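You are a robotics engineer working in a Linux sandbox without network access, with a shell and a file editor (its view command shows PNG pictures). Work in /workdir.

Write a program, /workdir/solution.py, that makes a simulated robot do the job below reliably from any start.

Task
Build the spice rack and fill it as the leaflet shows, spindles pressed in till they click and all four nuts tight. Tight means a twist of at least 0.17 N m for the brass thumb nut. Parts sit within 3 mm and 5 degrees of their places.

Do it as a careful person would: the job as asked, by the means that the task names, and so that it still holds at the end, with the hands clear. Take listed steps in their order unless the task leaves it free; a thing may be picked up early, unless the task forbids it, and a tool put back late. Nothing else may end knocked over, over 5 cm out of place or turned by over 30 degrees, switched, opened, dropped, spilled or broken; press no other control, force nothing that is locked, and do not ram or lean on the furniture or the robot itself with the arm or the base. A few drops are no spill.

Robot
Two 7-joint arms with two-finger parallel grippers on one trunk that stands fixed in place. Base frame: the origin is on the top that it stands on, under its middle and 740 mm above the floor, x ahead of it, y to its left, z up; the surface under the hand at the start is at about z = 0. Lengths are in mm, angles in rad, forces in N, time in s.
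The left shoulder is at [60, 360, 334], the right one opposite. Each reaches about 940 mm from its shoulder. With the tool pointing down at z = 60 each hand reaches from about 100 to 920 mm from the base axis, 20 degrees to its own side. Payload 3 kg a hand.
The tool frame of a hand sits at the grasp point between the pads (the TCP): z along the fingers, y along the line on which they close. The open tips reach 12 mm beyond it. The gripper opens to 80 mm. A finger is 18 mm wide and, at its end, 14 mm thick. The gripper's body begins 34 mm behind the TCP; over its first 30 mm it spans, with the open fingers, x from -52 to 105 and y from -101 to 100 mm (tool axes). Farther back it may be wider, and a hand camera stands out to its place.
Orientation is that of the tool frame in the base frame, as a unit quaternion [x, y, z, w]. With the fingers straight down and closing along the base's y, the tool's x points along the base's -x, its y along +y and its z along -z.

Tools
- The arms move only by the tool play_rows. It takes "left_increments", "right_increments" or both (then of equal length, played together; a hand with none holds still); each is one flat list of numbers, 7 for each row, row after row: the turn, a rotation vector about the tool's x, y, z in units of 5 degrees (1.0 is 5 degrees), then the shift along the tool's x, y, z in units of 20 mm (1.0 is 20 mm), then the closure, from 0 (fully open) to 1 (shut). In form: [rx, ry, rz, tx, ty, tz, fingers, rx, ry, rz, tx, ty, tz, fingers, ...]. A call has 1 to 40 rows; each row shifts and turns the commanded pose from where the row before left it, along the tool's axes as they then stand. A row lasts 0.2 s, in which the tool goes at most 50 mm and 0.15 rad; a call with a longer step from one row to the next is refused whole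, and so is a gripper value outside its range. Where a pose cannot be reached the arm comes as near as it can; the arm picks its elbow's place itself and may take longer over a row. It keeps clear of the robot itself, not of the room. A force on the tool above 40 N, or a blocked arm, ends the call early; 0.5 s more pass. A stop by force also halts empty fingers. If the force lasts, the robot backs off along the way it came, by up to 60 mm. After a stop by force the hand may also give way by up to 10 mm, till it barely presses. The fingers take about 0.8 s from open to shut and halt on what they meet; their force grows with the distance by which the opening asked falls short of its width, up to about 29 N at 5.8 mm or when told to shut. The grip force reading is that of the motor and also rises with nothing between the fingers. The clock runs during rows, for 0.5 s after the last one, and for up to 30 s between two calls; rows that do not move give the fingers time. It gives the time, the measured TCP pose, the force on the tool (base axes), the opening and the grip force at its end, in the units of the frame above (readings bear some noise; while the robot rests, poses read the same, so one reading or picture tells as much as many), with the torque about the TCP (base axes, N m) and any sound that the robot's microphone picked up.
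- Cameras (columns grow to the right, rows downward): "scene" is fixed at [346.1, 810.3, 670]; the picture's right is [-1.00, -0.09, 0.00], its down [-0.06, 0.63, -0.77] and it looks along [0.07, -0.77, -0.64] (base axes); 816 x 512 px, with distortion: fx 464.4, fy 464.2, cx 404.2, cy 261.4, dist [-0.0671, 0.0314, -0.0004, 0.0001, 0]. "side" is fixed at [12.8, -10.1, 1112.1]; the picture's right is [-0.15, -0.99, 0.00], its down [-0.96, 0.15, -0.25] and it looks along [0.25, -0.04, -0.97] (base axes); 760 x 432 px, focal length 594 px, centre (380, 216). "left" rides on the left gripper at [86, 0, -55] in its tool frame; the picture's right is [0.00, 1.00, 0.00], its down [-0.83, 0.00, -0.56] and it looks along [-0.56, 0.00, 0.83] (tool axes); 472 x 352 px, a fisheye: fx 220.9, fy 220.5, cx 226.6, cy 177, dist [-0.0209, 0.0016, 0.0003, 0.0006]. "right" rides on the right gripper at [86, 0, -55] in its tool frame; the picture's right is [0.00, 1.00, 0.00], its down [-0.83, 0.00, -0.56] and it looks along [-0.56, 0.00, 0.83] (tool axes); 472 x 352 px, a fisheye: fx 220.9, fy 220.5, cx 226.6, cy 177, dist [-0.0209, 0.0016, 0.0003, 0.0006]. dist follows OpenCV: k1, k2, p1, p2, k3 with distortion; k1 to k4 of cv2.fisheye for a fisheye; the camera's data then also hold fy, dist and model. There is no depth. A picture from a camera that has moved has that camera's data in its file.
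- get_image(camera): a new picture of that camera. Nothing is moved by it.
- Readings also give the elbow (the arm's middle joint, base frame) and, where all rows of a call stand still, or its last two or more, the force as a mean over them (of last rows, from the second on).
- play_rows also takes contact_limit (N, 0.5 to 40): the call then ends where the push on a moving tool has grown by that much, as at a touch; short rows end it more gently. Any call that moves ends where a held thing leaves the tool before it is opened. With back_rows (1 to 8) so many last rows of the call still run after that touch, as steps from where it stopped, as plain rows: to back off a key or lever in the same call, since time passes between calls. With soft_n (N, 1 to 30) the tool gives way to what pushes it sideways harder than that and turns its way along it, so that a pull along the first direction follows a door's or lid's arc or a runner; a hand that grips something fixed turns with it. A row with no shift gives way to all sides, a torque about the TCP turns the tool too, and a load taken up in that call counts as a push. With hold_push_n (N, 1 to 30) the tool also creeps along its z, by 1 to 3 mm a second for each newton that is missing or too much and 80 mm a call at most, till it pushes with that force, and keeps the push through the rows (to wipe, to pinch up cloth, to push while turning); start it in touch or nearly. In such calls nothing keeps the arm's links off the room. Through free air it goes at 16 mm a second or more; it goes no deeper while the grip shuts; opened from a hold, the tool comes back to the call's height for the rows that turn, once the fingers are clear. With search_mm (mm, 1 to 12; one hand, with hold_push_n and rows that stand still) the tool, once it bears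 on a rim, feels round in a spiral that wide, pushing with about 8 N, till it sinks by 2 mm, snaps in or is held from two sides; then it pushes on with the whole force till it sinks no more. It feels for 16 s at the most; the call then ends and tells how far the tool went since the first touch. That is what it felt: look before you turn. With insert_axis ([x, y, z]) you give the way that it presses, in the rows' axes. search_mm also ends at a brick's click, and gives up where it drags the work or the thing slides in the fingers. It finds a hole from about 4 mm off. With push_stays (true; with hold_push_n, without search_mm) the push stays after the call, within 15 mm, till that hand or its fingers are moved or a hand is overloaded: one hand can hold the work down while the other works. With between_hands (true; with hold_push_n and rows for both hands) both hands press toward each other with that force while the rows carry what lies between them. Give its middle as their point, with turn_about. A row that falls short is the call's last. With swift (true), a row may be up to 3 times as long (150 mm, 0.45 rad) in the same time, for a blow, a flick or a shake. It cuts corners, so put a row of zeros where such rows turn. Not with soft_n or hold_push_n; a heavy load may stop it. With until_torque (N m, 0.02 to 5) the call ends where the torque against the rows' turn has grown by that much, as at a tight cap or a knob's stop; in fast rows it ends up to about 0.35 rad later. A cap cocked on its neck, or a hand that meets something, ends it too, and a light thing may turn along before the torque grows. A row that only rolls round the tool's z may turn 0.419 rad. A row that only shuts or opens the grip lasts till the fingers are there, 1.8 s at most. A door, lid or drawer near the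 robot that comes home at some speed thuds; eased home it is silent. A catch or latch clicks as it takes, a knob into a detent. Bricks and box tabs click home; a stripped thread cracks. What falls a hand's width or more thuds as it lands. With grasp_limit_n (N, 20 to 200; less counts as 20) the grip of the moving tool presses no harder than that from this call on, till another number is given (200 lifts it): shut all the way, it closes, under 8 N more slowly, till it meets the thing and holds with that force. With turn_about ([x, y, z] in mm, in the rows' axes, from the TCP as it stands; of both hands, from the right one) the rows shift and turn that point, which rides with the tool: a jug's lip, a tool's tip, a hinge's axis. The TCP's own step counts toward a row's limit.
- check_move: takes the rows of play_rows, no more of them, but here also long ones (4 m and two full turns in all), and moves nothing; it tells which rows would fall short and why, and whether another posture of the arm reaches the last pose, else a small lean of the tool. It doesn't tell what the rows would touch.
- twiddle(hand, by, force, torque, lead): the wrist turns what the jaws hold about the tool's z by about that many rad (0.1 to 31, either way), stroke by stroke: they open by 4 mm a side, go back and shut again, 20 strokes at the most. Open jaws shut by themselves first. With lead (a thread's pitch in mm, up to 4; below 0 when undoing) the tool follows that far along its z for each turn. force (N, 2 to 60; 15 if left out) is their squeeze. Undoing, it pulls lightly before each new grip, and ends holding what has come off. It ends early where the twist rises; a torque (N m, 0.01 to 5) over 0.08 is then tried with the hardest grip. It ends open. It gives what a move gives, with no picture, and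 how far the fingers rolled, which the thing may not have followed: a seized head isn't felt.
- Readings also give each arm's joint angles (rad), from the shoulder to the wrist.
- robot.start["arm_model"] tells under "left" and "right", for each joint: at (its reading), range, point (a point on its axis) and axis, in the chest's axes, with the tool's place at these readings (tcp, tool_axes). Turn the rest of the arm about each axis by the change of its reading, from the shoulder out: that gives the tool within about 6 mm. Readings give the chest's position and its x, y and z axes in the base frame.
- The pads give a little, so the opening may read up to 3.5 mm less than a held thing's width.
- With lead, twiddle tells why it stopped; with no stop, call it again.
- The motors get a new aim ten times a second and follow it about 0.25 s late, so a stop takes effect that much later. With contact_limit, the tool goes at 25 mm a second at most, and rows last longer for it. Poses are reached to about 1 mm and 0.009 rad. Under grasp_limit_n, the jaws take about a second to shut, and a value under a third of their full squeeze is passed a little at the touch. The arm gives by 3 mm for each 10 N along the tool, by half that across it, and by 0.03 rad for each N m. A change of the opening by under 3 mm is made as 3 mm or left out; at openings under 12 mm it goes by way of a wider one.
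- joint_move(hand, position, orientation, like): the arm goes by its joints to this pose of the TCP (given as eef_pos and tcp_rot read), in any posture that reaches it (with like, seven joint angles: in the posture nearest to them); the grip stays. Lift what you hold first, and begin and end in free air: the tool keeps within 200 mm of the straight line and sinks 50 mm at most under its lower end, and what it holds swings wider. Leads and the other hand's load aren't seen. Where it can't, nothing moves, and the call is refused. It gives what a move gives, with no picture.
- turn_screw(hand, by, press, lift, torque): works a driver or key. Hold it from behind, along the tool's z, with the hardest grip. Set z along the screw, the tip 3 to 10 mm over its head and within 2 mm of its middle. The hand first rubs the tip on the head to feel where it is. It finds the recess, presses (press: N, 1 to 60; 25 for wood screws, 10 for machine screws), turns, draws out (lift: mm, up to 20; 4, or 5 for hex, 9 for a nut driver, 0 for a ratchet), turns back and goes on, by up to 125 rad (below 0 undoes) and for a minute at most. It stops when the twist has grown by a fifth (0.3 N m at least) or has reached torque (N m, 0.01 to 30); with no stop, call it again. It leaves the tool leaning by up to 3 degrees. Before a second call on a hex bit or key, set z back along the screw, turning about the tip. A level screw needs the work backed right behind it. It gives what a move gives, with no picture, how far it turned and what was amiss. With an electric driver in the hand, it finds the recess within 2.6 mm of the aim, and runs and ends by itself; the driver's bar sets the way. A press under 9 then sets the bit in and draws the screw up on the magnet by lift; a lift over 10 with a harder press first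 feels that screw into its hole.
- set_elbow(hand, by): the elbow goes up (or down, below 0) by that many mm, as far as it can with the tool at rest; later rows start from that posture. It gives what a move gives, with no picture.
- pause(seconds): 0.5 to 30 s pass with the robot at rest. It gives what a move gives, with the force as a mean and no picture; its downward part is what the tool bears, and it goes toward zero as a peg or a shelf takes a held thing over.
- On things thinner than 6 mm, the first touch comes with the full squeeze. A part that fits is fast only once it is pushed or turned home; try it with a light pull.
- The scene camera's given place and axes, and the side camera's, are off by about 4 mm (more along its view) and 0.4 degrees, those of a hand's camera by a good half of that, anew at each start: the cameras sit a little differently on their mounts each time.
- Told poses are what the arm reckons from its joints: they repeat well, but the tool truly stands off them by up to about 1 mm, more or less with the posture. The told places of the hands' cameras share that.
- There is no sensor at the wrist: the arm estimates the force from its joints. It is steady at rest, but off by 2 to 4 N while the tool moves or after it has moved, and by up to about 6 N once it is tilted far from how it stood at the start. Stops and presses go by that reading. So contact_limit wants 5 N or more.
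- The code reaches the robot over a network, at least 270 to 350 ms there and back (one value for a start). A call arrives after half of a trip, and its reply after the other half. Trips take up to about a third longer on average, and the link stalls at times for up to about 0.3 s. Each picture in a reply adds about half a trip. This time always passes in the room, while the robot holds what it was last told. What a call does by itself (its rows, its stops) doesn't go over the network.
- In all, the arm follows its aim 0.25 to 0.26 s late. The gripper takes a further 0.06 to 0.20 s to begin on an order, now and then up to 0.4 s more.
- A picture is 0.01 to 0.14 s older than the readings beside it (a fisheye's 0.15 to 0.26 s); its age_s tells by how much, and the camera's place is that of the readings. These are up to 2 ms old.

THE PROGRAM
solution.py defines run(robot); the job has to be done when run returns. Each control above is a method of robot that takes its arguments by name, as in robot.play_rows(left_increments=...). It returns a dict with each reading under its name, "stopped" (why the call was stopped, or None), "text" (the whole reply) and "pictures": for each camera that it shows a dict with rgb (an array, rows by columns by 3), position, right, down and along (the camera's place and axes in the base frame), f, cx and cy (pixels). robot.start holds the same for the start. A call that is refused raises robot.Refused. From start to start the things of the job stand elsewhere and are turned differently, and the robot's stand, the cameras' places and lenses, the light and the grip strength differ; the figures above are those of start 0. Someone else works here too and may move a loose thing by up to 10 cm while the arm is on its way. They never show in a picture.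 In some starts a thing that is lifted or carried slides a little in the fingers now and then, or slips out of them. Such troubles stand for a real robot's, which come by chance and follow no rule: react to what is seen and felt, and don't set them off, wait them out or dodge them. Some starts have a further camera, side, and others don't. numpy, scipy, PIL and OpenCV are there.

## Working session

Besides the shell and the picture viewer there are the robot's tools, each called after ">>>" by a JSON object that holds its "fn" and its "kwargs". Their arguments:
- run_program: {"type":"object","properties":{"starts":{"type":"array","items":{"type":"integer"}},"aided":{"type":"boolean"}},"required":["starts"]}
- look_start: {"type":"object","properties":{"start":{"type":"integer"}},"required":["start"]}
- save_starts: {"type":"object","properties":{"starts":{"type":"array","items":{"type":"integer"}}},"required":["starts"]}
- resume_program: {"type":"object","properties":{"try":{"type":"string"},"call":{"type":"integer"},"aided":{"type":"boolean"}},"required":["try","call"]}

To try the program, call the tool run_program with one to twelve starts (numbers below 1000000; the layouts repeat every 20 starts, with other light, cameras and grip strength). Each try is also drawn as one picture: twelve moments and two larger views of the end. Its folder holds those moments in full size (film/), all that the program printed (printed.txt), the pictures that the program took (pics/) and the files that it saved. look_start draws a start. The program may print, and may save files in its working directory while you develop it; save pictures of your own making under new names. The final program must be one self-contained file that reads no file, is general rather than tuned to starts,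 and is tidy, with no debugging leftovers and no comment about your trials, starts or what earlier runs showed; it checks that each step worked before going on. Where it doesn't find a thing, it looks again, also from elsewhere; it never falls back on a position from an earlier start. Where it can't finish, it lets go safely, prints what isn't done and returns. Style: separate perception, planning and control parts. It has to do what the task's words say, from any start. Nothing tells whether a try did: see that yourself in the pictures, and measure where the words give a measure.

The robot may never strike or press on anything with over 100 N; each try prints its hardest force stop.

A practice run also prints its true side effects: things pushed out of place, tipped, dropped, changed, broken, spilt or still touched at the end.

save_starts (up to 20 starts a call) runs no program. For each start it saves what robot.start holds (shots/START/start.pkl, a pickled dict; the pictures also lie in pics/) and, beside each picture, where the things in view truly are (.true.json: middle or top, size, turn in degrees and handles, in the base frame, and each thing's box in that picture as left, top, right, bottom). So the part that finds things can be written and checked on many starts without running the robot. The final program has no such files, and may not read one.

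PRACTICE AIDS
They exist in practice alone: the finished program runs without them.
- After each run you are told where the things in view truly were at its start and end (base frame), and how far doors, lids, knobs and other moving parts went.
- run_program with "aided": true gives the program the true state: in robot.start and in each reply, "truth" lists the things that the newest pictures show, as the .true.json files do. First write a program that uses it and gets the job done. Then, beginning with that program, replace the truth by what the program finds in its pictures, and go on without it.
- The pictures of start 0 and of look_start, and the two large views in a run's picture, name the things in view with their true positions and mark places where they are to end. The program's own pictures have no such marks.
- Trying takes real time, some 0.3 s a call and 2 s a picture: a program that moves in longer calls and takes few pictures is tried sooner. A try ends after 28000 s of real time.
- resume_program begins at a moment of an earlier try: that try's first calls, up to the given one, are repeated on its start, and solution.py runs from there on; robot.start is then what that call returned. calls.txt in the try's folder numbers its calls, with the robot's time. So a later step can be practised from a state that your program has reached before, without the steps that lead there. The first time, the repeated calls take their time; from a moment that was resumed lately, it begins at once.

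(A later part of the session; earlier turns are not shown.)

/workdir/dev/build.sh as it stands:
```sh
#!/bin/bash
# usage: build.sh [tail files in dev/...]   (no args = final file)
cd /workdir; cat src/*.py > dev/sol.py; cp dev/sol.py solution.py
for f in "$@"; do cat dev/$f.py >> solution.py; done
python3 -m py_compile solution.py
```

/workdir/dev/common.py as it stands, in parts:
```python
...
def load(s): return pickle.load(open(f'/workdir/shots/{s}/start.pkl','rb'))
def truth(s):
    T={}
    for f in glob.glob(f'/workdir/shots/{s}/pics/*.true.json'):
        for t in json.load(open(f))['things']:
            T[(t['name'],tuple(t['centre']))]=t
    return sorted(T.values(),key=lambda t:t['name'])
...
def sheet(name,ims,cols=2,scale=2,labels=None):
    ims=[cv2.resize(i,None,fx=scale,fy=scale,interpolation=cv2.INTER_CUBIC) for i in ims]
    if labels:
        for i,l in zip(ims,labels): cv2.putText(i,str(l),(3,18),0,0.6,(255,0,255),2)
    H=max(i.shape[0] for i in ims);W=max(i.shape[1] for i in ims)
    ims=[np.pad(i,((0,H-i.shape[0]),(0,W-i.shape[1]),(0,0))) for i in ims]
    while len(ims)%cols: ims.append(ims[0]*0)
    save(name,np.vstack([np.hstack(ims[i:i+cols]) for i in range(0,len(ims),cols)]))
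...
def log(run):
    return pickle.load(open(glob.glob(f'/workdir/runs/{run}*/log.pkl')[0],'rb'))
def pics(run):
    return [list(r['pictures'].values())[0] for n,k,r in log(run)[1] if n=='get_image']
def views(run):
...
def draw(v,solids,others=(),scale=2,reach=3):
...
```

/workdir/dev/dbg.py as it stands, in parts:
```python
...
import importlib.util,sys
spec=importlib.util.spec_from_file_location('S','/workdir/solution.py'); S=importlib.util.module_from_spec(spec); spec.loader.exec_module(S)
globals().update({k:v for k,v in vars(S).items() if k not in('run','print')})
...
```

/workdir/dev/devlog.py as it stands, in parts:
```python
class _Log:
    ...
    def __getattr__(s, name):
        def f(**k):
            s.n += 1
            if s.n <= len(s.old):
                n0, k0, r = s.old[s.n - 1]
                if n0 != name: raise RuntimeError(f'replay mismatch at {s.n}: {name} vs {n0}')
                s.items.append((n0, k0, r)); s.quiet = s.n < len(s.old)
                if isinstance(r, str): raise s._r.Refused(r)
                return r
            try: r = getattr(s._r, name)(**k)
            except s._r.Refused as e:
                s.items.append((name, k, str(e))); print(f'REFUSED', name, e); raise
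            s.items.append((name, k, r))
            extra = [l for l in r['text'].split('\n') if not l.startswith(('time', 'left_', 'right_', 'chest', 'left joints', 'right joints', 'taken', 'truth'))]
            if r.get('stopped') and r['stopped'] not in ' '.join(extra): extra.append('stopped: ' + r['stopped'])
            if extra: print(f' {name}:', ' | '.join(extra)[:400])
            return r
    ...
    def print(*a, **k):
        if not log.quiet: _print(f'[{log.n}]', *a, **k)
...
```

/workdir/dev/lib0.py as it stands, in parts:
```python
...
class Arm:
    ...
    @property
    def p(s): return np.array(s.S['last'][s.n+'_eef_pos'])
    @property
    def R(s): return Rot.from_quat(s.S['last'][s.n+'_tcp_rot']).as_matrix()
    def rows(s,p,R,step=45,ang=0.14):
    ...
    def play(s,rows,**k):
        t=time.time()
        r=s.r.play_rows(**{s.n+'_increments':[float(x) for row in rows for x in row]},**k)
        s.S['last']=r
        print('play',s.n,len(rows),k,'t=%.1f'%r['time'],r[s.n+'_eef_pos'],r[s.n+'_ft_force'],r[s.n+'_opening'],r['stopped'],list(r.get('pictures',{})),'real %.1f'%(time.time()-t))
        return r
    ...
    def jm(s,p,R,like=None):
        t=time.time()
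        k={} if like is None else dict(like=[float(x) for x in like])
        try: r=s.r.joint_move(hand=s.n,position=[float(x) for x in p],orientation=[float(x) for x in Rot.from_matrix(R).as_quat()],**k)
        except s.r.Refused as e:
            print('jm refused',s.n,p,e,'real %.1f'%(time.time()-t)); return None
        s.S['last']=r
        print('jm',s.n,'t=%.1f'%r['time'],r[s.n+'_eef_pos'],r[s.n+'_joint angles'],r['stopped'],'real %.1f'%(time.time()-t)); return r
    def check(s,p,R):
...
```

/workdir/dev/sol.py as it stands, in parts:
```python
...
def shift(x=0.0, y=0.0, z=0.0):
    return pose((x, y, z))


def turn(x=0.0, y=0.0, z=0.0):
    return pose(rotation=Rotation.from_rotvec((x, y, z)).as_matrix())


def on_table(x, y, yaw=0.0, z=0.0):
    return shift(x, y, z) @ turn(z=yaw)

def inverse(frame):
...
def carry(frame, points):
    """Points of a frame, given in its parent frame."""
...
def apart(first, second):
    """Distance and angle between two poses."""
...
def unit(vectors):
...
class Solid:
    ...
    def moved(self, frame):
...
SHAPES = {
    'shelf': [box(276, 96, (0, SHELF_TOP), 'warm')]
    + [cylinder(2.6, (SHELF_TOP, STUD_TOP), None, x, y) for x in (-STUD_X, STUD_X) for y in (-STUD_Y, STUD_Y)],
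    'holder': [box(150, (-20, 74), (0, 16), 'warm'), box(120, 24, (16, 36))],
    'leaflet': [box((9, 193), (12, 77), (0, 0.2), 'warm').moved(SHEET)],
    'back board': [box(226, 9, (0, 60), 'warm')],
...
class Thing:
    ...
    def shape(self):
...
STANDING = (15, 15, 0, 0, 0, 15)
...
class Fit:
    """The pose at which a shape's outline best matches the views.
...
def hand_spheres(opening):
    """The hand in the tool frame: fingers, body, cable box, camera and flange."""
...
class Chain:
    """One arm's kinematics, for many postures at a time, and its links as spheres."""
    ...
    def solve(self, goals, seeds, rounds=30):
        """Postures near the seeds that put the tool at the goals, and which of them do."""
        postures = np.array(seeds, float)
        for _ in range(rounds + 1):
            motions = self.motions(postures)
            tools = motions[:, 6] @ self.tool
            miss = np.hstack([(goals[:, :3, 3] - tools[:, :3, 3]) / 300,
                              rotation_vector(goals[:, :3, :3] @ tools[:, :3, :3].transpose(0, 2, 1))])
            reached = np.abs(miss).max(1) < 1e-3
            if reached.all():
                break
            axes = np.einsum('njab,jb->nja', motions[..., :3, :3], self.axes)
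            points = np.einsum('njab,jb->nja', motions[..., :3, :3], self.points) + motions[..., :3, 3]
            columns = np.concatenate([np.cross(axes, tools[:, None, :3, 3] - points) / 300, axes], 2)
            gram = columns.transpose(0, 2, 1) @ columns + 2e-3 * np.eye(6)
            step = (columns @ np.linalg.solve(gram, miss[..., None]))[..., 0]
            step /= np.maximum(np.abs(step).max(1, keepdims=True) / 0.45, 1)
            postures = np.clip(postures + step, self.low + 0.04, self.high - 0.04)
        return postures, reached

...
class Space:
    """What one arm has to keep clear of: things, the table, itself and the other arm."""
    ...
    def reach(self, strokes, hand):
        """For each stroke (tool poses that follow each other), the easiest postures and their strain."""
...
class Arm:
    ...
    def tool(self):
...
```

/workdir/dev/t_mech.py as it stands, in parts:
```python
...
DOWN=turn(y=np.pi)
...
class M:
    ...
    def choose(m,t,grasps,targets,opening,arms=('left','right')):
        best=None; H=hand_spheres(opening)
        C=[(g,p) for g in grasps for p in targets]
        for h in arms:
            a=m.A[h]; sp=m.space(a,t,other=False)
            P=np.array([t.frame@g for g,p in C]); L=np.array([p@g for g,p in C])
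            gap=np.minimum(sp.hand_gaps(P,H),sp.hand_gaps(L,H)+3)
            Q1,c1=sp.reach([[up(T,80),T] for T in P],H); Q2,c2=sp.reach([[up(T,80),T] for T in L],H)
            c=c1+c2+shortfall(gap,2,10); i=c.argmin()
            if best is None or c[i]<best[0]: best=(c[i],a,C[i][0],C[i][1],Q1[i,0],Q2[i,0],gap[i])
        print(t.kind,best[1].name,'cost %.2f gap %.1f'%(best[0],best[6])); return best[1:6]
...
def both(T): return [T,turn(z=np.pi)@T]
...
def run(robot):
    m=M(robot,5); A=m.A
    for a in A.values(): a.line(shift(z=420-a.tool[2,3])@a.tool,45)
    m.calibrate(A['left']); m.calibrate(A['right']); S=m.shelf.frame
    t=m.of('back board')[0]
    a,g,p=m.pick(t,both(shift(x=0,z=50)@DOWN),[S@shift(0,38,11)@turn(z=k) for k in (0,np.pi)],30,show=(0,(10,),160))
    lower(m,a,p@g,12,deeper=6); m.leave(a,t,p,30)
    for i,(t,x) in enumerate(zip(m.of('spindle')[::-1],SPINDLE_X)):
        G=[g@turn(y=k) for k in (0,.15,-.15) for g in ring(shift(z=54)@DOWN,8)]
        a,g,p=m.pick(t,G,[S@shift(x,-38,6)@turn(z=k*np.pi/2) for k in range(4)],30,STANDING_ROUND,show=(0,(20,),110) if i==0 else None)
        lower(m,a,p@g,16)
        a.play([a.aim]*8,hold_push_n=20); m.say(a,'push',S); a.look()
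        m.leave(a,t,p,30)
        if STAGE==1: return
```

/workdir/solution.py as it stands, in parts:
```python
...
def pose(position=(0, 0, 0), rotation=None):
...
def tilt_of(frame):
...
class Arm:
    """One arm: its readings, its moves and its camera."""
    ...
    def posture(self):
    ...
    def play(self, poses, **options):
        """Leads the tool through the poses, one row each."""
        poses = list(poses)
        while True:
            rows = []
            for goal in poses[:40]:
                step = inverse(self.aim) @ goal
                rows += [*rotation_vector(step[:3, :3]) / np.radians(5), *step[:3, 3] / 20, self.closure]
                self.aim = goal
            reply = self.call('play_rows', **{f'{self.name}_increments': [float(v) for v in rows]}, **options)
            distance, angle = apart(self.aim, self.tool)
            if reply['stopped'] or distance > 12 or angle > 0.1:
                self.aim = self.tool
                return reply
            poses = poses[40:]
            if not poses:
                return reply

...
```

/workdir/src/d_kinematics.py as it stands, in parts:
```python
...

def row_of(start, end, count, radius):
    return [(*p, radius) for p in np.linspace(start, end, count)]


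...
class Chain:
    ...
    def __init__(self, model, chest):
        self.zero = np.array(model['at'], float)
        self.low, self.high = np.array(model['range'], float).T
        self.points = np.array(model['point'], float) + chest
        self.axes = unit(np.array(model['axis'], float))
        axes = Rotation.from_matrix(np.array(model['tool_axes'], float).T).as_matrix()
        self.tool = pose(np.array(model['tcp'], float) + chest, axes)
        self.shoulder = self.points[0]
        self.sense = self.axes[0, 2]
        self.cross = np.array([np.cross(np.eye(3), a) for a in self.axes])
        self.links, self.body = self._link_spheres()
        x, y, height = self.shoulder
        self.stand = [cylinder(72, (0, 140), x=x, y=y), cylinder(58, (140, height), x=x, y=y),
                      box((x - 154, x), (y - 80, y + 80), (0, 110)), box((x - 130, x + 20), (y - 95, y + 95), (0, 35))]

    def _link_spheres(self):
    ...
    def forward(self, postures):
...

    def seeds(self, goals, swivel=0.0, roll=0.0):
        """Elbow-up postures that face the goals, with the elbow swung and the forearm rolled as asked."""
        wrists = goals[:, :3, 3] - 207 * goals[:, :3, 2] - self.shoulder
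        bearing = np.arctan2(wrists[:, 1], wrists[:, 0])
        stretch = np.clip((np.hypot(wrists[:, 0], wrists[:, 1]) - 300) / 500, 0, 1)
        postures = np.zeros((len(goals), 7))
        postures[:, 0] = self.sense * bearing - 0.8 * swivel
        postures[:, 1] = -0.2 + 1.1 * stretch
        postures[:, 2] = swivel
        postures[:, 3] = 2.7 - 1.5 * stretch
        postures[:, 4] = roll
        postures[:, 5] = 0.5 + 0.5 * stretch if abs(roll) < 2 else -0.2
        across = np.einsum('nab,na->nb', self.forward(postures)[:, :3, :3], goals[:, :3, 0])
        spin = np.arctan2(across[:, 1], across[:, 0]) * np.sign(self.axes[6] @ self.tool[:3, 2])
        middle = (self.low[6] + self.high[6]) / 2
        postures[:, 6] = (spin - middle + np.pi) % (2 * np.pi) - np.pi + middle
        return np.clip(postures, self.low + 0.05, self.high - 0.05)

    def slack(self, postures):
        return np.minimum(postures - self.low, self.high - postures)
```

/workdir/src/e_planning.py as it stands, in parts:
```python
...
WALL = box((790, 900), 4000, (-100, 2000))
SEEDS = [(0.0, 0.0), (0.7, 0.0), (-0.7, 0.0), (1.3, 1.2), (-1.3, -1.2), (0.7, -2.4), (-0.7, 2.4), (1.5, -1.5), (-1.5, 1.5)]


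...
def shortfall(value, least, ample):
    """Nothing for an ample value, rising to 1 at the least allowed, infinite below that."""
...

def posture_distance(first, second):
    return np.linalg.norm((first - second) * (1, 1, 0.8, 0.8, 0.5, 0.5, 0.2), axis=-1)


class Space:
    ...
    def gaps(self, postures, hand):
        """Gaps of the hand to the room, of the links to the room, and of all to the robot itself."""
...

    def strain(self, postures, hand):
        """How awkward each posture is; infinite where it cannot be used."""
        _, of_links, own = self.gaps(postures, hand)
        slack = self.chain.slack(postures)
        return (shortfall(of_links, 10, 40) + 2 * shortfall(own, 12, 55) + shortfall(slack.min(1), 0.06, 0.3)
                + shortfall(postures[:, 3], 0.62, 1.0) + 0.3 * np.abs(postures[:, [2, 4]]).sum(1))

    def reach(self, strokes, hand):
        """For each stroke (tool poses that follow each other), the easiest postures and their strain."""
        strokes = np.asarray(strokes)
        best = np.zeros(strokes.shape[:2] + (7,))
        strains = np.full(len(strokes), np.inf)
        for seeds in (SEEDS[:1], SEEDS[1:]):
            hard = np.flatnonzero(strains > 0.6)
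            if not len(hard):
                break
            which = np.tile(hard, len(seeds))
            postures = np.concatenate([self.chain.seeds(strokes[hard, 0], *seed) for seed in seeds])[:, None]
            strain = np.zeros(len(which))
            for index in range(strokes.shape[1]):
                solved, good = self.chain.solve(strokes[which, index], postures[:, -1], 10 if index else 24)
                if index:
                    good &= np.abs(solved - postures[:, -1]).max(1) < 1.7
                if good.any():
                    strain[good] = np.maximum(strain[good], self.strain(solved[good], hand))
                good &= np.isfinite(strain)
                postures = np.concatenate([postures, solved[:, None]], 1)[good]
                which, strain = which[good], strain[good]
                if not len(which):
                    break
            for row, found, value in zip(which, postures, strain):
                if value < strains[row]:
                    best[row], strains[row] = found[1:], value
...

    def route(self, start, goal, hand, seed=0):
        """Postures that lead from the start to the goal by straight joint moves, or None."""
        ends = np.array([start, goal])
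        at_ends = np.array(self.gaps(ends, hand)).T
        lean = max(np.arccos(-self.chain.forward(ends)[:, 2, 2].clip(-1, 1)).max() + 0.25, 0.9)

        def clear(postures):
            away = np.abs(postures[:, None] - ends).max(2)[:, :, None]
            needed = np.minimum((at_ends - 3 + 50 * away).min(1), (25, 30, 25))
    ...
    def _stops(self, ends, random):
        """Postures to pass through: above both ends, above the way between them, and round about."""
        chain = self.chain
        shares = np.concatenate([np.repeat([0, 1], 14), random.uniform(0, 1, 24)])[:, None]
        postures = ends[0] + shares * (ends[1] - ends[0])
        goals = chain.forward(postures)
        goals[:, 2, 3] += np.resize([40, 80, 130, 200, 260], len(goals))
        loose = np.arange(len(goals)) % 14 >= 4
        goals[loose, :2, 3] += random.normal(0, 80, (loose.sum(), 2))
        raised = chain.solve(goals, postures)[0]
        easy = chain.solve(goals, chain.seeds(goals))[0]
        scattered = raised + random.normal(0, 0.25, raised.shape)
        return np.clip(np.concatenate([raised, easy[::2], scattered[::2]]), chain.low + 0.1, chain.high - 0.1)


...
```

```bash
cd /workdir; python3 - <<'EOF'
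p='src/d_kinematics.py'; s=open(p).read()
s=s.replace("""        for _ in range(rounds + 1):
            motions""","""        for left in range(rounds, -1, -1):
            motions""")
s=s.replace("""            step = (columns @ np.linalg.solve(gram, miss[..., None]))[..., 0]
""","""            ease = np.maximum(self.low + 0.25 - postures, 0) - np.maximum(postures - self.high + 0.25, 0)
            ease *= 1.5 * (left > 4)
            miss -= (ease[:, None] @ columns)[:, 0]
            step = ease + (columns @ np.linalg.solve(gram, miss[..., None]))[..., 0]
""")
open(p,'w').write(s)
EOF
cd dev; ./build.sh; cat > rm.py <<'EOF'
from common import *
from sol import *
import time
st=load(5)
C={h:Chain(st['arm_model'][h],np.array(st['chest position'])) for h in('left','right')}
c=C['right']; print(np.round(c.low,2),np.round(c.high,2))
sp=Space(c,C['left'],[]); H=hand_spheres(30)
R=np.arange(140,340,20)
print('    ',R)
for z in (13,60,100):
  for tilt in (0,.15,.3,.5):
    out=[];Qs=[]
    t0=time.time()
    for yaw in (0,np.pi/2,np.pi):
        T=np.array([shift(60+r,-360,z)@turn(y=tilt)@turn(z=yaw)@turn(y=np.pi) for r in R])
        Q,k=sp.reach([[shift(z=60)@t,t] for t in T],H); out.append(k); Qs.append(Q)
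    print(z,tilt,*[np.round(o,1) for o in out],'%.1f'%(time.time()-t0))
    if z==60 and tilt==0: print(np.round(Qs[0][:,1],2))
EOF
python3 rm.py
```

```text
[-2.86 -1.73 -2.86  0.1  -2.86 -0.58 -3.65] [2.86 1.73 2.86 3.04 2.86 3.12 2.08]
     [140 160 180 200 220 240 260 280 300 320]
13 0 [inf inf inf 2.9 1.5 1.  1.  1.1 1.2 0.9] [inf inf inf 2.2 1.2 1.  1.  1.1 1.2 0.9] [inf 2.3 1.5 1.2 1.1 1.  1.  1.1 1.2 0.9] 0.2
13 0.15 [inf inf inf 2.3 1.5 1.9 1.7 1.3 0.6 0.3] [inf inf 3.  2.3 2.  1.9 1.6 1.3 0.6 0.3] [2.7 1.4 1.2 1.3 1.4 2.2 2.4 1.6 0.6 0.3] 0.2
13 0.3 [inf inf inf inf inf 1.5 0.8 0.4 0.2 0. ] [inf inf inf inf inf 1.5 0.8 0.4 0.2 0. ] [2.1 2.3 inf inf inf inf 0.8 0.4 0.2 0. ] 0.1
13 0.5 [inf inf inf 1.5 0.7 0.3 0.1 0.  0.  0. ] [inf inf inf 1.5 0.7 0.3 0.1 0.  0.  0. ] [inf inf inf inf 0.7 0.3 0.1 0.  0.  0. ] 0.1
60 0 [inf inf inf 3.6 2.  1.8 2.  2.2 1.5 1.1] [inf inf inf 3.8 1.9 1.8 2.  2.2 1.5 1.1] [inf inf inf 2.1 1.7 1.8 2.  2.2 inf 1.2] 0.2
[[ 0.    0.    0.    0.    0.    0.    0.  ]
 [ 0.    0.    0.    0.    0.    0.    0.  ]
 [ 0.    0.    0.    0.    0.    0.    0.  ]
 [ 2.51 -0.19 -2.2   2.91  2.21 -0.19 -1.91]
 [ 2.55 -0.24 -2.29  2.83  2.27 -0.23 -2.03]
 [ 2.53 -0.29 -2.3   2.77  2.27 -0.28 -2.07]
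 [ 2.54 -0.33 -2.32  2.7   2.29 -0.32 -2.13]
 [ 2.56 -0.37 -2.37  2.62  2.33 -0.36 -2.2 ]
 [-1.48 -0.54  1.87  2.87  1.4   0.53 -0.95]
 [-1.63 -0.45  1.95  2.83  1.27  0.44 -0.88]]
60 0.15 [inf inf inf inf inf inf 1.8 1.3 0.7 0.4] [inf inf inf inf inf inf 1.8 1.3 0.7 0.4] [inf 3.7 inf inf inf inf inf inf 0.7 0.4] 0.2
60 0.3 [inf inf inf inf inf 1.5 0.9 0.5 0.2 0. ] [inf inf inf inf inf 1.5 0.9 0.5 0.2 0. ] [inf inf inf inf inf inf 0.9 0.5 0.2 0. ] 0.1
60 0.5 [inf inf inf 1.4 0.8 0.4 0.1 0.  0.  0. ] [inf inf inf 1.4 0.8 0.4 0.1 0.  0.  0. ] [inf inf inf inf 0.8 0.4 0.1 0.  0.  0. ] 0.1
100 0 [inf inf inf inf inf inf inf inf 1.7 1. ] [inf inf inf inf inf inf inf inf 1.8 1. ] [inf inf inf inf inf inf inf inf inf  1.] 0.2
100 0.15 [inf inf inf inf inf inf 3.  1.3 0.7 0.3] [inf inf inf inf inf inf 3.1 1.3 0.7 0.3] [inf inf inf inf inf inf inf inf 0.7 0.3] 0.1
100 0.3 [inf inf inf inf inf 1.7 0.9 0.5 0.2 0. ] [inf inf inf inf inf 1.9 0.9 0.5 0.2 0. ] [inf inf inf inf inf inf 0.9 0.5 0.2 0. ] 0.1
100 0.5 [inf inf inf 1.5 0.8 0.4 0.1 0.  0.  0. ] [inf inf inf 1.4 0.8 0.4 0.1 0.  0.  0. ] [inf inf inf 3.2 0.8 0.4 0.1 0.  0.  0. ] 0.1
```

```bash
cd /workdir; python3 - <<'EOF'
p='src/d_kinematics.py'; s=open(p).read()
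s=s.replace("""        for left in range(rounds, -1, -1):
            motions""","""        for _ in range(rounds + 1):
            motions""")
s=s.replace("""            ease = np.maximum(self.low + 0.25 - postures, 0) - np.maximum(postures - self.high + 0.25, 0)
            ease *= 1.5 * (left > 4)
            miss -= (ease[:, None] @ columns)[:, 0]
            step = ease + (columns @ np.linalg.solve(gram, miss[..., None]))[..., 0]
""","""            step = (columns @ np.linalg.solve(gram, miss[..., None]))[..., 0]
""")
a=s.index("    def seeds("); b=s.index("    def slack(")
s=s[:a]+'''    def _wrist_and_elbow(self):
        """The wrist's place in the tool frame, and a table of the arm's triangle over the elbow's angle."""
        p, a = self.points, self.axes
        wrist = p[4] + (p[5] - p[4]) @ a[4] * a[4]
        x, y, z = carry(inverse(self.tool), wrist)
        self.wrist_out, self.wrist_back = np.hypot(x, y), -z
        self.wrist_sense = np.sign(a[5] @ np.cross(self.tool[:3, 2], wrist - self.tool[:3, 3]))
        bends = Rotation.from_rotvec((self.zero[3] - np.linspace(3.1, 0.55, 80))[:, None] * a[3])
        spans = bends.apply(self.shoulder - p[3]) + p[3] - wrist
        self.triangle = (np.linalg.norm(spans, axis=1), angle_about(a[3], unit(spans), a[4]),
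                         angle_about(a[3], unit(spans), bends.apply(a[2])))

    def postures_for(self, goals):
        """Closed-form postures for each goal, with the wrist set all round the tool; NaN where there is none."""
        along = goals[:, None, :3, 2]
        flange = goals[:, None, :3, 3] - self.wrist_back * along
        side = unit(np.cross(along, self.shoulder - flange))
        out = np.cos(WRIST_SWINGS)[:, None] * np.cross(side, along) + np.sin(WRIST_SWINGS)[:, None] * side
        sixth = self.wrist_sense * np.cross(along, out)
        span = self.shoulder - flange - self.wrist_out * out
        lengths, *angles = self.triangle
        fore, upper = (np.interp(np.linalg.norm(span, axis=-1, keepdims=True), lengths, np.unwrap(angle), np.nan, np.nan)
                       for angle in angles)
        span = unit(span)
        across = np.cross(sixth, span)
        cosine = np.cos(fore) / (np.linalg.norm(across, axis=-1, keepdims=True) + 1e-9)
        sine = np.sqrt(np.where(np.abs(cosine) < 1, 1 - cosine ** 2, np.nan))
        found = []
        for branch in (1, -1):
            fifth = cosine * np.cross(unit(across), sixth) + branch * sine * unit(across)
            fourth = unit(np.cross(span, fifth)) * np.sign(np.sin(fore))
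            third = np.cos(upper) * span + np.sin(upper) * np.cross(fourth, span)
            for flip in (1, -1):
                second = flip * unit(np.cross(self.axes[0], third))
                seventh = along * np.sign(self.axes[6] @ self.tool[:3, 2])
                found.append(joint_angles([self.axes[0], second, third, fourth, fifth, sixth, seventh], goals[:, None]))
        postures = np.concatenate(found, 1) + self.zero - joint_angles(self.axes, self.tool)
        middle = (self.low + self.high) / 2
        return (postures - middle + np.pi) % (2 * np.pi) - np.pi + middle

'''+s[b:]
s=s.replace("        self.links, self.body = self._link_spheres()\n","        self.links, self.body = self._link_spheres()\n        self._wrist_and_elbow()\n")
s=s.replace('''def row_of(''','''WRIST_SWINGS = np.radians([0, 180, *np.outer([-1, 1], [4, 9, 16, 24, 34, 45, 58, 72, 90, 110, 130, 155]).ravel()])


def angle_about(axis, first, second):
    return np.arctan2((np.cross(first, second) * axis).sum(-1), (first * second).sum(-1))


def joint_angles(axes, tool):
    """The angle at each joint, from the axis before it to the one after it."""
    axes = np.broadcast_arrays(np.array([1.0, 0, 0]), *axes, tool[..., :3, 0])
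    return np.stack([angle_about(axes[i], axes[i - 1], axes[i + 1]) for i in range(1, 8)], -1)


def row_of(''',1)
open(p,'w').write(s)

p='src/e_planning.py'; s=open(p).read()
s=s.replace("SEEDS = [(0.0, 0.0), (0.7, 0.0), (-0.7, 0.0), (1.3, 1.2), (-1.3, -1.2), (0.7, -2.4), (-0.7, 2.4), (1.5, -1.5), (-1.5, 1.5)]\n","")
a=s.index("    def strain("); b=s.index("    def route(")
s=s[:a]+'''    def strain(self, postures, hand):
        """How awkward each posture is; infinite where it cannot be used."""
        _, of_links, own = self.gaps(postures, hand)
        return shortfall(of_links, 10, 40) + 2 * shortfall(own, 12, 55) + joint_strain(self.chain, postures)

    def reach(self, strokes, hand):
        """For each stroke (tool poses that follow each other), the easiest postures and their strain."""
        strokes = np.asarray(strokes)
        choices = self.chain.postures_for(strokes[:, 0])
        least = joint_strain(self.chain, choices)
        order = np.argsort(least, 1)
        best = np.zeros(strokes.shape[:2] + (7,))
        strains = np.full(len(strokes), np.inf)
        for ranks in (order[:, :1], order[:, 1:5], order[:, 5:24]):
            which, column = np.nonzero(np.take_along_axis(least, ranks, 1) < strains[:, None] - 0.1)
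            postures = choices[which, ranks[which, column]][:, None]
            strain = np.zeros(len(which))
            for index in range(strokes.shape[1]):
                if not len(which):
                    break
                solved, good = self.chain.solve(strokes[which, index], postures[:, -1], 10)
                good &= np.abs(solved - postures[:, -1]).max(1) < 1.0
                strain = np.maximum(strain, self.strain(solved, hand))
                good &= strain < strains[which]
                postures = np.concatenate([postures, solved[:, None]], 1)[good]
                which, strain = which[good], strain[good]
            for row, found, value in zip(which, postures, strain):
                if value < strains[row]:
                    best[row], strains[row] = found[1:], value
        return best, strains

'''+s[b:]
s=s.replace('''def posture_distance(''','''def joint_strain(chain, postures):
    """How near postures come to the joints' limits, and how far they are from a plain elbow-up one."""
    strain = (shortfall(chain.slack(postures).min(-1), 0.06, 0.3) + shortfall(postures[..., 3], 0.62, 1.0)
              + 0.3 * np.abs(postures[..., [2, 4]]).sum(-1))
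    return np.where(np.isnan(strain), np.inf, strain)


def posture_distance(''')
s=s.replace("""        easy = chain.solve(goals, chain.seeds(goals))[0]
""","""        choices = chain.postures_for(goals)
        easy = np.nan_to_num(choices[np.arange(len(goals)), joint_strain(chain, choices).argmin(1)])
""")
open(p,'w').write(s)
EOF
cd dev; ./build.sh; cat >> rm.py <<'EOF'
T=np.array([shift(60+400,-300,100)@turn(y=.2,x=.1)@turn(z=1)@turn(y=np.pi)])
Q=c.postures_for(T)[0]; Q=Q[np.isfinite(Q).all(1)]; print(len(Q),np.max([apart(f,T[0]) for f in c.forward(Q)],0))
EOF
python3 rm.py
```

```text
[-2.86 -1.73 -2.86  0.1  -2.86 -0.58 -3.65] [2.86 1.73 2.86 3.04 2.86 3.12 2.08]
     [140 160 180 200 220 240 260 280 300 320]
13 0 [inf inf inf inf inf 1.  1.1 1.2 1.3 0.9] [inf inf inf inf inf 1.  1.1 1.2 1.3 0.9] [inf inf inf inf inf 1.  1.1 1.2 1.4 0.9] 0.1
13 0.15 [inf inf inf 2.5 1.9 1.7 1.6 1.2 0.6 0.3] [inf inf 3.1 2.  1.8 1.7 1.6 1.2 0.6 0.3] [inf 1.6 1.3 1.5 1.8 1.7 1.7 inf 0.6 0.3] 0.1
13 0.3 [inf inf 3.3 inf 1.8 1.3 0.8 0.4 0.2 0. ] [inf inf 2.9 inf 1.8 1.3 0.8 0.4 0.2 0. ] [2.5 2.  1.9 inf inf inf 0.8 0.4 0.2 0. ] 0.0
13 0.5 [inf inf 2.3 1.3 0.7 0.3 0.1 0.  0.  0. ] [inf inf 2.3 1.3 0.7 0.3 0.1 0.  0.  0. ] [inf inf inf 2.6 0.7 0.3 0.1 0.  0.  0. ] 0.0
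60 0 [inf inf inf 3.4 2.  2.1 2.  1.8 1.5 1.1] [inf inf inf inf 2.2 2.1 2.  1.8 1.5 1.1] [inf inf inf 2.3 1.9 2.1 2.  1.8 2.  1.1] 0.1
[[ 0.    0.    0.    0.    0.    0.    0.  ]
 [ 0.    0.    0.    0.    0.    0.    0.  ]
 [ 0.    0.    0.    0.    0.    0.    0.  ]
 [-0.71  0.2   1.04  2.94  2.1  -0.2  -1.79]
 [ 2.46 -0.25 -2.18  2.86  2.16 -0.25 -1.9 ]
 [ 2.44 -0.31 -2.19  2.79  2.15 -0.3  -1.94]
 [-0.55  0.32  0.75  2.68  2.36 -0.31 -2.21]
 [-0.51  0.35  0.69  2.6   2.42 -0.34 -2.31]
 [-1.48 -0.55  1.86  2.87  1.4   0.53 -0.95]
 [-0.14  0.09  0.11  2.95 -0.1   0.1   0.07]]
60 0.15 [inf inf inf inf inf inf 2.9 1.4 0.7 0.4] [inf inf inf inf inf inf 2.9 1.4 0.7 0.4] [inf inf inf inf inf inf inf 1.4 0.7 0.4] 0.0
60 0.3 [inf inf inf inf inf 1.5 0.9 0.5 0.2 0. ] [inf inf inf inf inf 1.5 0.9 0.5 0.2 0. ] [inf inf inf inf inf inf 0.9 0.5 0.2 0. ] 0.0
60 0.5 [inf inf inf 1.4 0.8 0.4 0.1 0.  0.  0. ] [inf inf inf 1.4 0.8 0.4 0.1 0.  0.  0. ] [inf inf inf inf 0.8 0.4 0.1 0.  0.  0. ] 0.0
100 0 [inf inf inf inf inf inf inf inf 1.6 1. ] [inf inf inf inf inf inf inf inf 1.6 1. ] [inf inf inf inf inf inf inf inf inf  1.] 0.0
100 0.15 [inf inf inf inf inf inf inf 1.4 0.7 0.3] [inf inf inf inf inf inf inf 1.4 0.7 0.3] [inf inf inf inf inf inf inf 3.3 0.7 0.3] 0.0
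100 0.3 [inf inf inf inf inf 1.5 0.9 0.5 0.2 0. ] [inf inf inf inf inf 1.5 0.9 0.5 0.2 0. ] [inf inf inf inf inf inf 0.9 0.5 0.2 0. ] 0.0
100 0.5 [inf inf inf 1.5 0.8 0.4 0.1 0.  0.  0. ] [inf inf inf 1.5 0.8 0.4 0.1 0.  0.  0. ] [inf inf inf 3.2 0.8 0.4 0.1 0.  0.  0. ] 0.1
72 [1.76227794e-01 1.56286598e-04]
```

```bash
cd /workdir/dev; cat > lay.py <<'EOF'
from common import *
from sol import *
for s in range(20):
    T=truth(s); g=lambda n:[t for t in T if n in t['name']]
    d=lambda p:'%3d/%3d'%(np.hypot(p[0]-60,p[1]-360),np.hypot(p[0]-60,p[1]+360))
    sh=g('shelf'); bb=g('back')
    o='%2d'%s
    if sh:
        F=on_table(*sh[0]['centre'][:2],np.radians(sh[0]['yaw']))
        st=carry(F,[(x,y,0) for x in(-127,127) for y in(-38,38)])
        o+=' shelf %s %4d'%(sh[0]['centre'][:2],sh[0]['yaw'])+' c '+d(F[:2,3])+' studs '+' '.join(d(p) for p in st)
    if bb: o+=' | bb %s %d '%(bb[0]['centre'][:2],bb[0]['yaw'])+d(bb[0]['centre'])+' sp '+' '.join(d(t['centre']) for t in g('spindle'))
    print(o.replace('.0',''),len(T))
EOF
python3 lay.py
```

```text
 0 shelf [252, -32]   -9 c 436/380 studs 414/316 342/392 546/412 494/473 | bb [288, -383] 14 777/229 sp 727/168 729/218 734/268 16
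 1 shelf [236, -206]  -90 c 592/233 studs 460/313 488/353 706/140 725/215 | bb [257, -465] 18 848/223 sp 807/154 800/191 797/233 16
 2 shelf [186, 98] -180 c 290/475 studs 337/556 392/490 224/496 300/420 | bb [434, -198] -3 671/407 sp 603/388 633/430 666/473 16
 3 shelf [365, -299]  172 c 726/311 studs 773/443 831/425 631/218 700/178 | bb [257, -522] -12 903/255 sp 839/189 860/236 882/284 16
 4 shelf [304, -96]  -97 c 517/359 studs 393/452 447/486 608/238 644/297 | bb [337, -347] -14 759/277 sp 691/250 721/294 751/340 16
 5 shelf [304, -175]   91 c 588/306 studs 719/290 694/215 494/419 456/372 | bb [365, -500] 16 912/335 sp 862/266 864/306 869/349 16
 6 shelf [351, 147]   98 c 360/584 studs 480/518 437/463 321/709 253/670 | bb [406, -136] 22 604/412 sp 547/377 558/424 572/472 16
 7 shelf [269, 144]  -92 c 300/545 studs 196/656 267/677 380/413 421/447 | bb [414, -118] 30 594/428 sp 543/386 546/435 555/485 16
 8 shelf [307, -143]  -97 c 560/328 studs 434/414 485/452 653/216 688/282 | bb [428, -478] 12 915/386 sp 858/319 868/364 879/411 16
 9 shelf [279, -217]  -84 c 617/261 studs 484/314 508/366 733/194 749/270 | bb [297, -568] -10 957/315 sp 893/248 914/294 937/340 16
10 shelf [244, -202]  169 c 591/242 studs 633/359 692/316 504/229 577/154 | bb [407, -490] 0 918/370 sp 855/309 874/357 896/406 16
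11 shelf [187, 107]   -6 c 283/483 studs 277/442 201/518 393/484 344/554 | bb [358, -224] -12 655/327 sp 587/323 619/358 653/396 16
12 shelf [288, 40]  -90 c 392/460 studs 270/560 328/590 485/332 520/381 | bb [379, -265] 33 701/332 sp 661/273 654/322 649/372 16
13 shelf [310, -142]  162 c 560/331 studs 633/438 679/386 449/325 512/250 | bb [451, -464] 12 912/404 sp 855/339 865/386 879/432 16
14 shelf [287, 133]  -88 c 321/542 studs 210/645 278/673 404/412 443/455 | bb [415, -176] -6 642/399 sp 573/390 605/427 640/467 16
15 shelf [314, 48]  -85 c 402/480 studs 278/569 334/606 496/359 530/415 | bb [274, -297] -21 690/223 sp 621/223 654/255 688/292 16
16 shelf [189, -192]  163 c 566/211 studs 611/310 669/257 478/242 551/168 | bb [377, -499] -24 915/346 sp 846/299 881/349 918/398 16
17 shelf [364, -205]   19 c 641/341 studs 671/211 595/227 709/464 638/472 | bb [354, -504] 5 912/327 sp 854/260 866/305 880/352 16
18 shelf [243, 167]   93 c 265/557 studs 390/462 355/426 223/689 154/666 | bb [297, -168] -37 578/305 sp 512/344 557/351 602/366 16
19 shelf [324, 129]  -88 c 350/555 studs 245/653 314/685 426/428 470/475 | bb [387, -190] 0 639/368 sp 573/352 599/393 627/435 16
```

```bash
cd /workdir/dev; cat > mock.py <<'EOF'
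import sys,importlib.util,numpy as np,os,pickle,glob
from scipy.spatial.transform import Rotation
import common
def module():
    spec=importlib.util.spec_from_file_location('S','/workdir/solution.py'); S=importlib.util.module_from_spec(spec); spec.loader.exec_module(S); return S
class Mock:
    class Refused(Exception): pass
    def __init__(s,S,start):
        s.S=S; s.start=start; s.rd={k:v for k,v in start.items() if k not in('pictures','arm_model')}
        s.A={h:S.Arm(s,h,s.rd) for h in('left','right')}; s.aim={h:a.tool for h,a in s.A.items()}
    def put(s,h,q):
        T=s.A[h].chain.forward(q)[0]; s.rd[h+'_joint angles']=list(q); s.rd[h+'_eef_pos']=T[:3,3].tolist(); s.rd[h+'_tcp_rot']=Rotation.from_matrix(T[:3,:3]).as_quat().tolist()
    def reply(s,**k): return {**s.rd,'stopped':None,'text':'','pictures':{},**k}
    def play_rows(s,**k):
        S=s.S
        for h,a in s.A.items():
            for r in np.reshape(k.get(h+'_increments',[]),(-1,7)):
                s.aim[h]=s.aim[h]@S.pose(r[3:6]*20,Rotation.from_rotvec(r[:3]*np.radians(5)).as_matrix())
                q,ok=a.chain.solve(s.aim[h][None],a.posture[None]); s.put(h,q[0]); s.rd[h+'_opening']=80*(1-r[6])
                if not ok[0]: print('MOCK: row falls short')
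        return s.reply()
    def joint_move(s,hand,position,orientation,like):
        s.put(hand,np.array(like)); s.aim[hand]=s.A[hand].tool; return s.reply()
    def get_image(s,camera):
        p=dict(s.start['pictures'][camera]); a=s.A[camera]; C=a.tool@a.lens.seat
        p.update(position=C[:3,3],right=C[:3,0],down=C[:3,1],along=C[:3,2],rgb=p['rgb']*0+150); return s.reply(pictures={camera:p})
    def __getattr__(s,n): return lambda **k:s.reply()
if __name__=='__main__':
    os.makedirs('/tmp/mock',exist_ok=True); os.chdir('/tmp/mock'); S=module(); st=common.load(int(sys.argv[1])); m=Mock(S,st)
    rp=getattr(S,'REPLAY',None)
    if rp:
        for n,k,r in common.log(rp[0])[1][:rp[1]]:
            if not isinstance(r,str): m.rd.update({a:b for a,b in r.items() if a not in('pictures','text')})
        m.aim={h:a.tool for h,a in m.A.items()}
    S.run(m)
EOF
python3 - <<'EOF'
s=open('t_mech.py').read()
s=s.replace("both(shift(x=0,z=50)@DOWN)","both(shift(x=30,z=50)@DOWN)")
s=s.replace("c=c1+c2+shortfall(gap,2,10)","c=c1+c2+shortfall(gap,2,10)+2*np.array([np.pi-tilt_of(g) for g,p in C])")
open('t_mech.py','w').write(s)
EOF
./build.sh t_mech cfg devlog; python3 mock.py 5 | cut -c1-150
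```

```text
[1]  play_rows: 
[2]  play_rows: 
[3]  joint_move: 
[4]  joint_move: 
[5]  get_image: 
[6]  joint_move: 
[7]  get_image: 
[8]  joint_move: 
[9]  get_image: 
[10]  joint_move: 
[11]  get_image: 
[11] cal [0. 0. 0. 0. 0. 0. 0. 0. 0. 0. 0. 0. 0.]
[12]  joint_move: 
[13]  joint_move: 
[14]  joint_move: 
[15]  joint_move: 
[16]  joint_move: 
[17]  joint_move: 
[18]  get_image: 
[19]  joint_move: 
[20]  joint_move: 
[21]  get_image: 
[22]  joint_move: 
[23]  get_image: 
[24]  joint_move: 
[25]  joint_move: 
[26]  get_image: 
[26] cal [0. 0. 0. 0. 0. 0. 0. 0. 0. 0. 0. 0. 0.]
[26] back board right cost 1.74 gap 17.1
[27]  joint_move: 
[28]  joint_move: 
[29]  get_image: 
[30]  joint_move: 
[31]  play_rows: 
[32]  get_image: 
[32] fit [0. 0. 0. 0. 0. 0.] 0.00
[33]  play_rows: 
[34]  play_rows: 
[35]  get_image: 
[36]  play_rows: 
[36] grip [29.9  0.1 50. ] rot [-0.  0.  0.] open 0.0 F [0. 0. 0.] M [0. 0. 0.]
[37]  get_image: 
[38]  play_rows: 
[39]  play_rows: 
[39] lift [ 30.   0. 130.] rot [ 0. -0.  0.] open 0.0 F [0. 0. 0.] M [0. 0. 0.]
[40]  get_image: 
[41]  joint_move: 
[42]  joint_move: 
[43]  joint_move: 
[44]  joint_move: 
[45]  joint_move: 
[46]  joint_move: 
[47]  joint_move: 
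[48]  joint_move: 
[49]  get_image: 
[50]  joint_move: 
[51]  joint_move: 
[52]  joint_move: 
[53]  joint_move: 
[54]  joint_move: 
[55]  joint_move: 
[56]  joint_move: 
[57]  get_image: 
[58]  play_rows: 
[59]  get_image: 
[59] above [30. 38. 73.] rot [-0.  0.  0.] open 0.0 F [0. 0. 0.] M [0. 0. 0.]
[60]  play_rows: 
[60] down [30.  38.1 55. ] rot [-0.  0.  0.] open 0.0 F [0. 0. 0.] M [0. 0. 0.]
[61]  get_image: 
[62]  play_rows: 
[63]  get_image: 
[64]  play_rows: 
[65]  get_image: 
[65] spindle right cost 0.98 gap 9.3
[66]  joint_move: 
[67]  joint_move: 
[68]  get_image: 
[69]  joint_move: 
[70]  play_rows: 
[71]  get_image: 
[71] fit [0. 0. 0. 0. 0. 0.] 0.00
[72]  play_rows: 
[73]  play_rows: 
[74]  get_image: 
[75]  play_rows: 
[75] grip [-0.1 -0.1 54. ] rot [-0. -0. -0.] open 0.0 F [0. 0. 0.] M [0. 0. 0.]
[76]  get_image: 
[77]  play_rows: 
[78]  play_rows: 
[78] lift [ -0.  -0. 134.] rot [-0. -0. -0.] open 0.0 F [0. 0. 0.] M [0. 0. 0.]
[79]  get_image: 
[80]  joint_move: 
[81]  joint_move: 
[82]  joint_move: 
[83]  joint_move: 
[84]  joint_move: 
[85]  joint_move: 
[86]  joint_move: 
[87]  get_image: 
[88]  joint_move: 
[89]  joint_move: 
[90]  joint_move: 
[91]  joint_move: 
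[92]  get_image: 
[93]  play_rows: 
[94]  get_image: 
[94] above [-56. -38.  76.] rot [ 0. -0.  0.] open 0.0 F [0. 0. 0.] M [0. 0. 0.]
[95]  play_rows: 
[95] down [-56. -38.  57.] rot [ 0. -0.  0.] open 0.0 F [0. 0. 0.] M [0. 0. 0.]
[96]  get_image: 
[97]  play_rows: 
[97] push [-56. -38.  57.] rot [ 0. -0.  0.] open 0.0 F [0. 0. 0.] M [0. 0. 0.]
[98]  get_image: 
[99]  play_rows: 
[100]  get_image: 
[101]  play_rows: 
[102]  get_image: 
[102] calls 102 real time 8, cpu 9
```

```bash
cd /workdir/dev; sed -i "s/if not l.startswith((/if l and not l.startswith((/" devlog.py; ./build.sh t_mech cfg devlog
```

```text
(no output)
```

>>> {"fn": "run_program", "kwargs": {"starts": [5]}}

```text
start 5: the program ran to its end; ended at 86 s after 49 calls; force stops 0; side effects: sr back is still touched; picture: runs/010_start5/film.png
truly, at the start (base frame, mm): rack shelf board middle [304.0, -175.0, 45.0], turned 91.0 degrees; end board middle [219.0, 65.0, 25.0], turned -4.0 degrees; end board middle [211.0, -658.0, 25.0], turned 65.0 degrees; bored rail middle [169.0, 200.0, 5.0], turned 2.0 degrees; grooved rail middle [463.0, 222.0, 5.0], turned -10.0 degrees; back board middle [365.0, -500.0, 46.0], turned 16.0 degrees; paprika jar middle [435.0, -293.0, 46.0], turned 48.0 degrees; turmeric jar middle [454.0, 82.0, 46.0], turned -27.0 degrees; oregano jar middle [196.0, -395.0, 46.0], turned -108.0 degrees; pepper jar middle [483.0, -92.0, 46.0], turned 116.0 degrees; gallery spindle middle [304.0, -467.0, 40.0], turned -74.0 degrees; gallery spindle middle [352.0, -454.0, 40.0], turned -74.0 degrees; gallery spindle middle [400.0, -440.0, 40.0], turned -74.0 degrees; brass thumb nut middle [326.0, 96.0, 9.0], turned 74.0 degrees; brass thumb nut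 middle [368.0, 42.0, 9.0], turned 121.0 degrees; brass thumb nut middle [64.0, 112.0, 9.0], turned 78.0 degrees
truly, at the end (base frame, mm): rack shelf board middle [304.0, -175.0, 45.0], turned 91.0 degrees; end board middle [219.0, 65.0, 25.0], turned -4.0 degrees; end board middle [211.0, -658.0, 25.0], turned 65.0 degrees; bored rail middle [169.0, 200.0, 5.0], turned 2.0 degrees; grooved rail middle [463.0, 222.0, 5.0], turned -10.0 degrees; back board middle [395.0, 0.0, 330.0], turned 0.0 degrees; paprika jar middle [435.0, -293.0, 46.0], turned 48.0 degrees; turmeric jar middle [454.0, 82.0, 46.0], turned -27.0 degrees; oregano jar middle [196.0, -395.0, 46.0], turned -108.0 degrees; pepper jar middle [483.0, -92.0, 46.0], turned 116.0 degrees; gallery spindle middle [304.0, -468.0, 40.0], turned -74.0 degrees; gallery spindle middle [352.0, -454.0, 40.0], turned -74.0 degrees; gallery spindle middle [400.0, -440.0, 40.0], turned -74.0 degrees; brass thumb nut middle [326.0, 96.0, 9.0], turned 74.0 degrees; brass thumb nut middle [368.0, 42.0, 9.0], turned 121.0 degrees; brass thumb nut middle [64.0, 112.0, 9.0], turned 78.0 degrees
[11] cal [-0.16 -0.76  0.    0.    0.    0.52  0.31 -3.12  2.25 -0.05 -0.13 -0.07
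 -0.14]
[26] cal [ 0.61  0.84  0.    0.    0.    0.37  0.56 -2.53  0.63 -0.59  0.31  0.2
 -0.22]
[26] back board right cost 1.75 gap 17.1
[32] fit [3.9 0.7 0.  0.  0.  1.3] 0.71
[36] grip [30.4 -0.1 49.9] rot [-0.2 -0.2  0.4] open 8.6 F [-0.6 -1.   1. ] M [ 0.23 -0.36 -0.04]
[39] lift [ 29.9   0.4 130.5] rot [-0.2 -0.2  0.4] open 8.6 F [ 0.6 -1.7 -2.9] M [ 0.29 -0.1  -0.21]
Traceback (most recent call last):
  File "solution.py", line 1042, in run
    try: _run(log)
         ~~~~^^^^^
  File "solution.py", line 991, in run
    a,g,p=m.pick(t,both(shift(x=30,z=50)@DOWN),[S@shift(0,38,11)@turn(z=k) for k in (0,np.pi)],30,show=(0,(10,),160))
          ~~~~~~^^^^^^^^^^^^^^^^^^^^^^^^^^^^^^^^^^^^^^^^^^^^^^^^^^^^^^^^^^^^^^^^^^^^^^^^^^^^^^^^^^^^^^^^^^^^^^^^^^^^^
  File "solution.py", line 974, in pick
    if show: m.show(a,t,g,*show)
             ~~~~~~^^^^^^^^^^^^^
  File "solution.py", line 962, in show
    m.park(b)
    ~~~~~~^^^
  File "solution.py", line 927, in park
    if np.abs(a.posture-q).max()>.1: m.goq(a,q)
                                     ~~~~~^^^^^
  File "solution.py", line 921, in goq
    r=m.space(a,*([held[0]] if held else [])).route(a.posture,q,m.hand(a,held)); a.follow(r)
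                                                                                 ~~~~~~~~^^^
  File "solution.py", line 869, in follow
    for goal in postures:
                ^^^^^^^^
TypeError: 'NoneType' object is not iterable

[49] calls 49 real time 45, cpu 7
```

```bash
cd /workdir/dev; cat > a1.py <<'EOF'
from common import *
from sol import *
V,A,st=views('010')
for h in A:
    vs=[v for v in V if v.name==h and v.call<27]
    Fit(SHAPES['shelf'],on_table(304,-175,np.radians(91)),vs,[],STANDING,(10,6,3,2,2),calibrate=True)
B=on_table(365,-500,np.radians(16),16)
ims=[draw(v,[s.moved(B) for s in SHAPES['back board']]) for v in V if v.call in(29,32)]
ims.append(cv2.resize(V[-1].rgb,None,fx=2,fy=2,interpolation=cv2.INTER_CUBIC))
sheet('o.png',ims,2,1)
EOF
python3 a1.py
```

```text
(no output)
```

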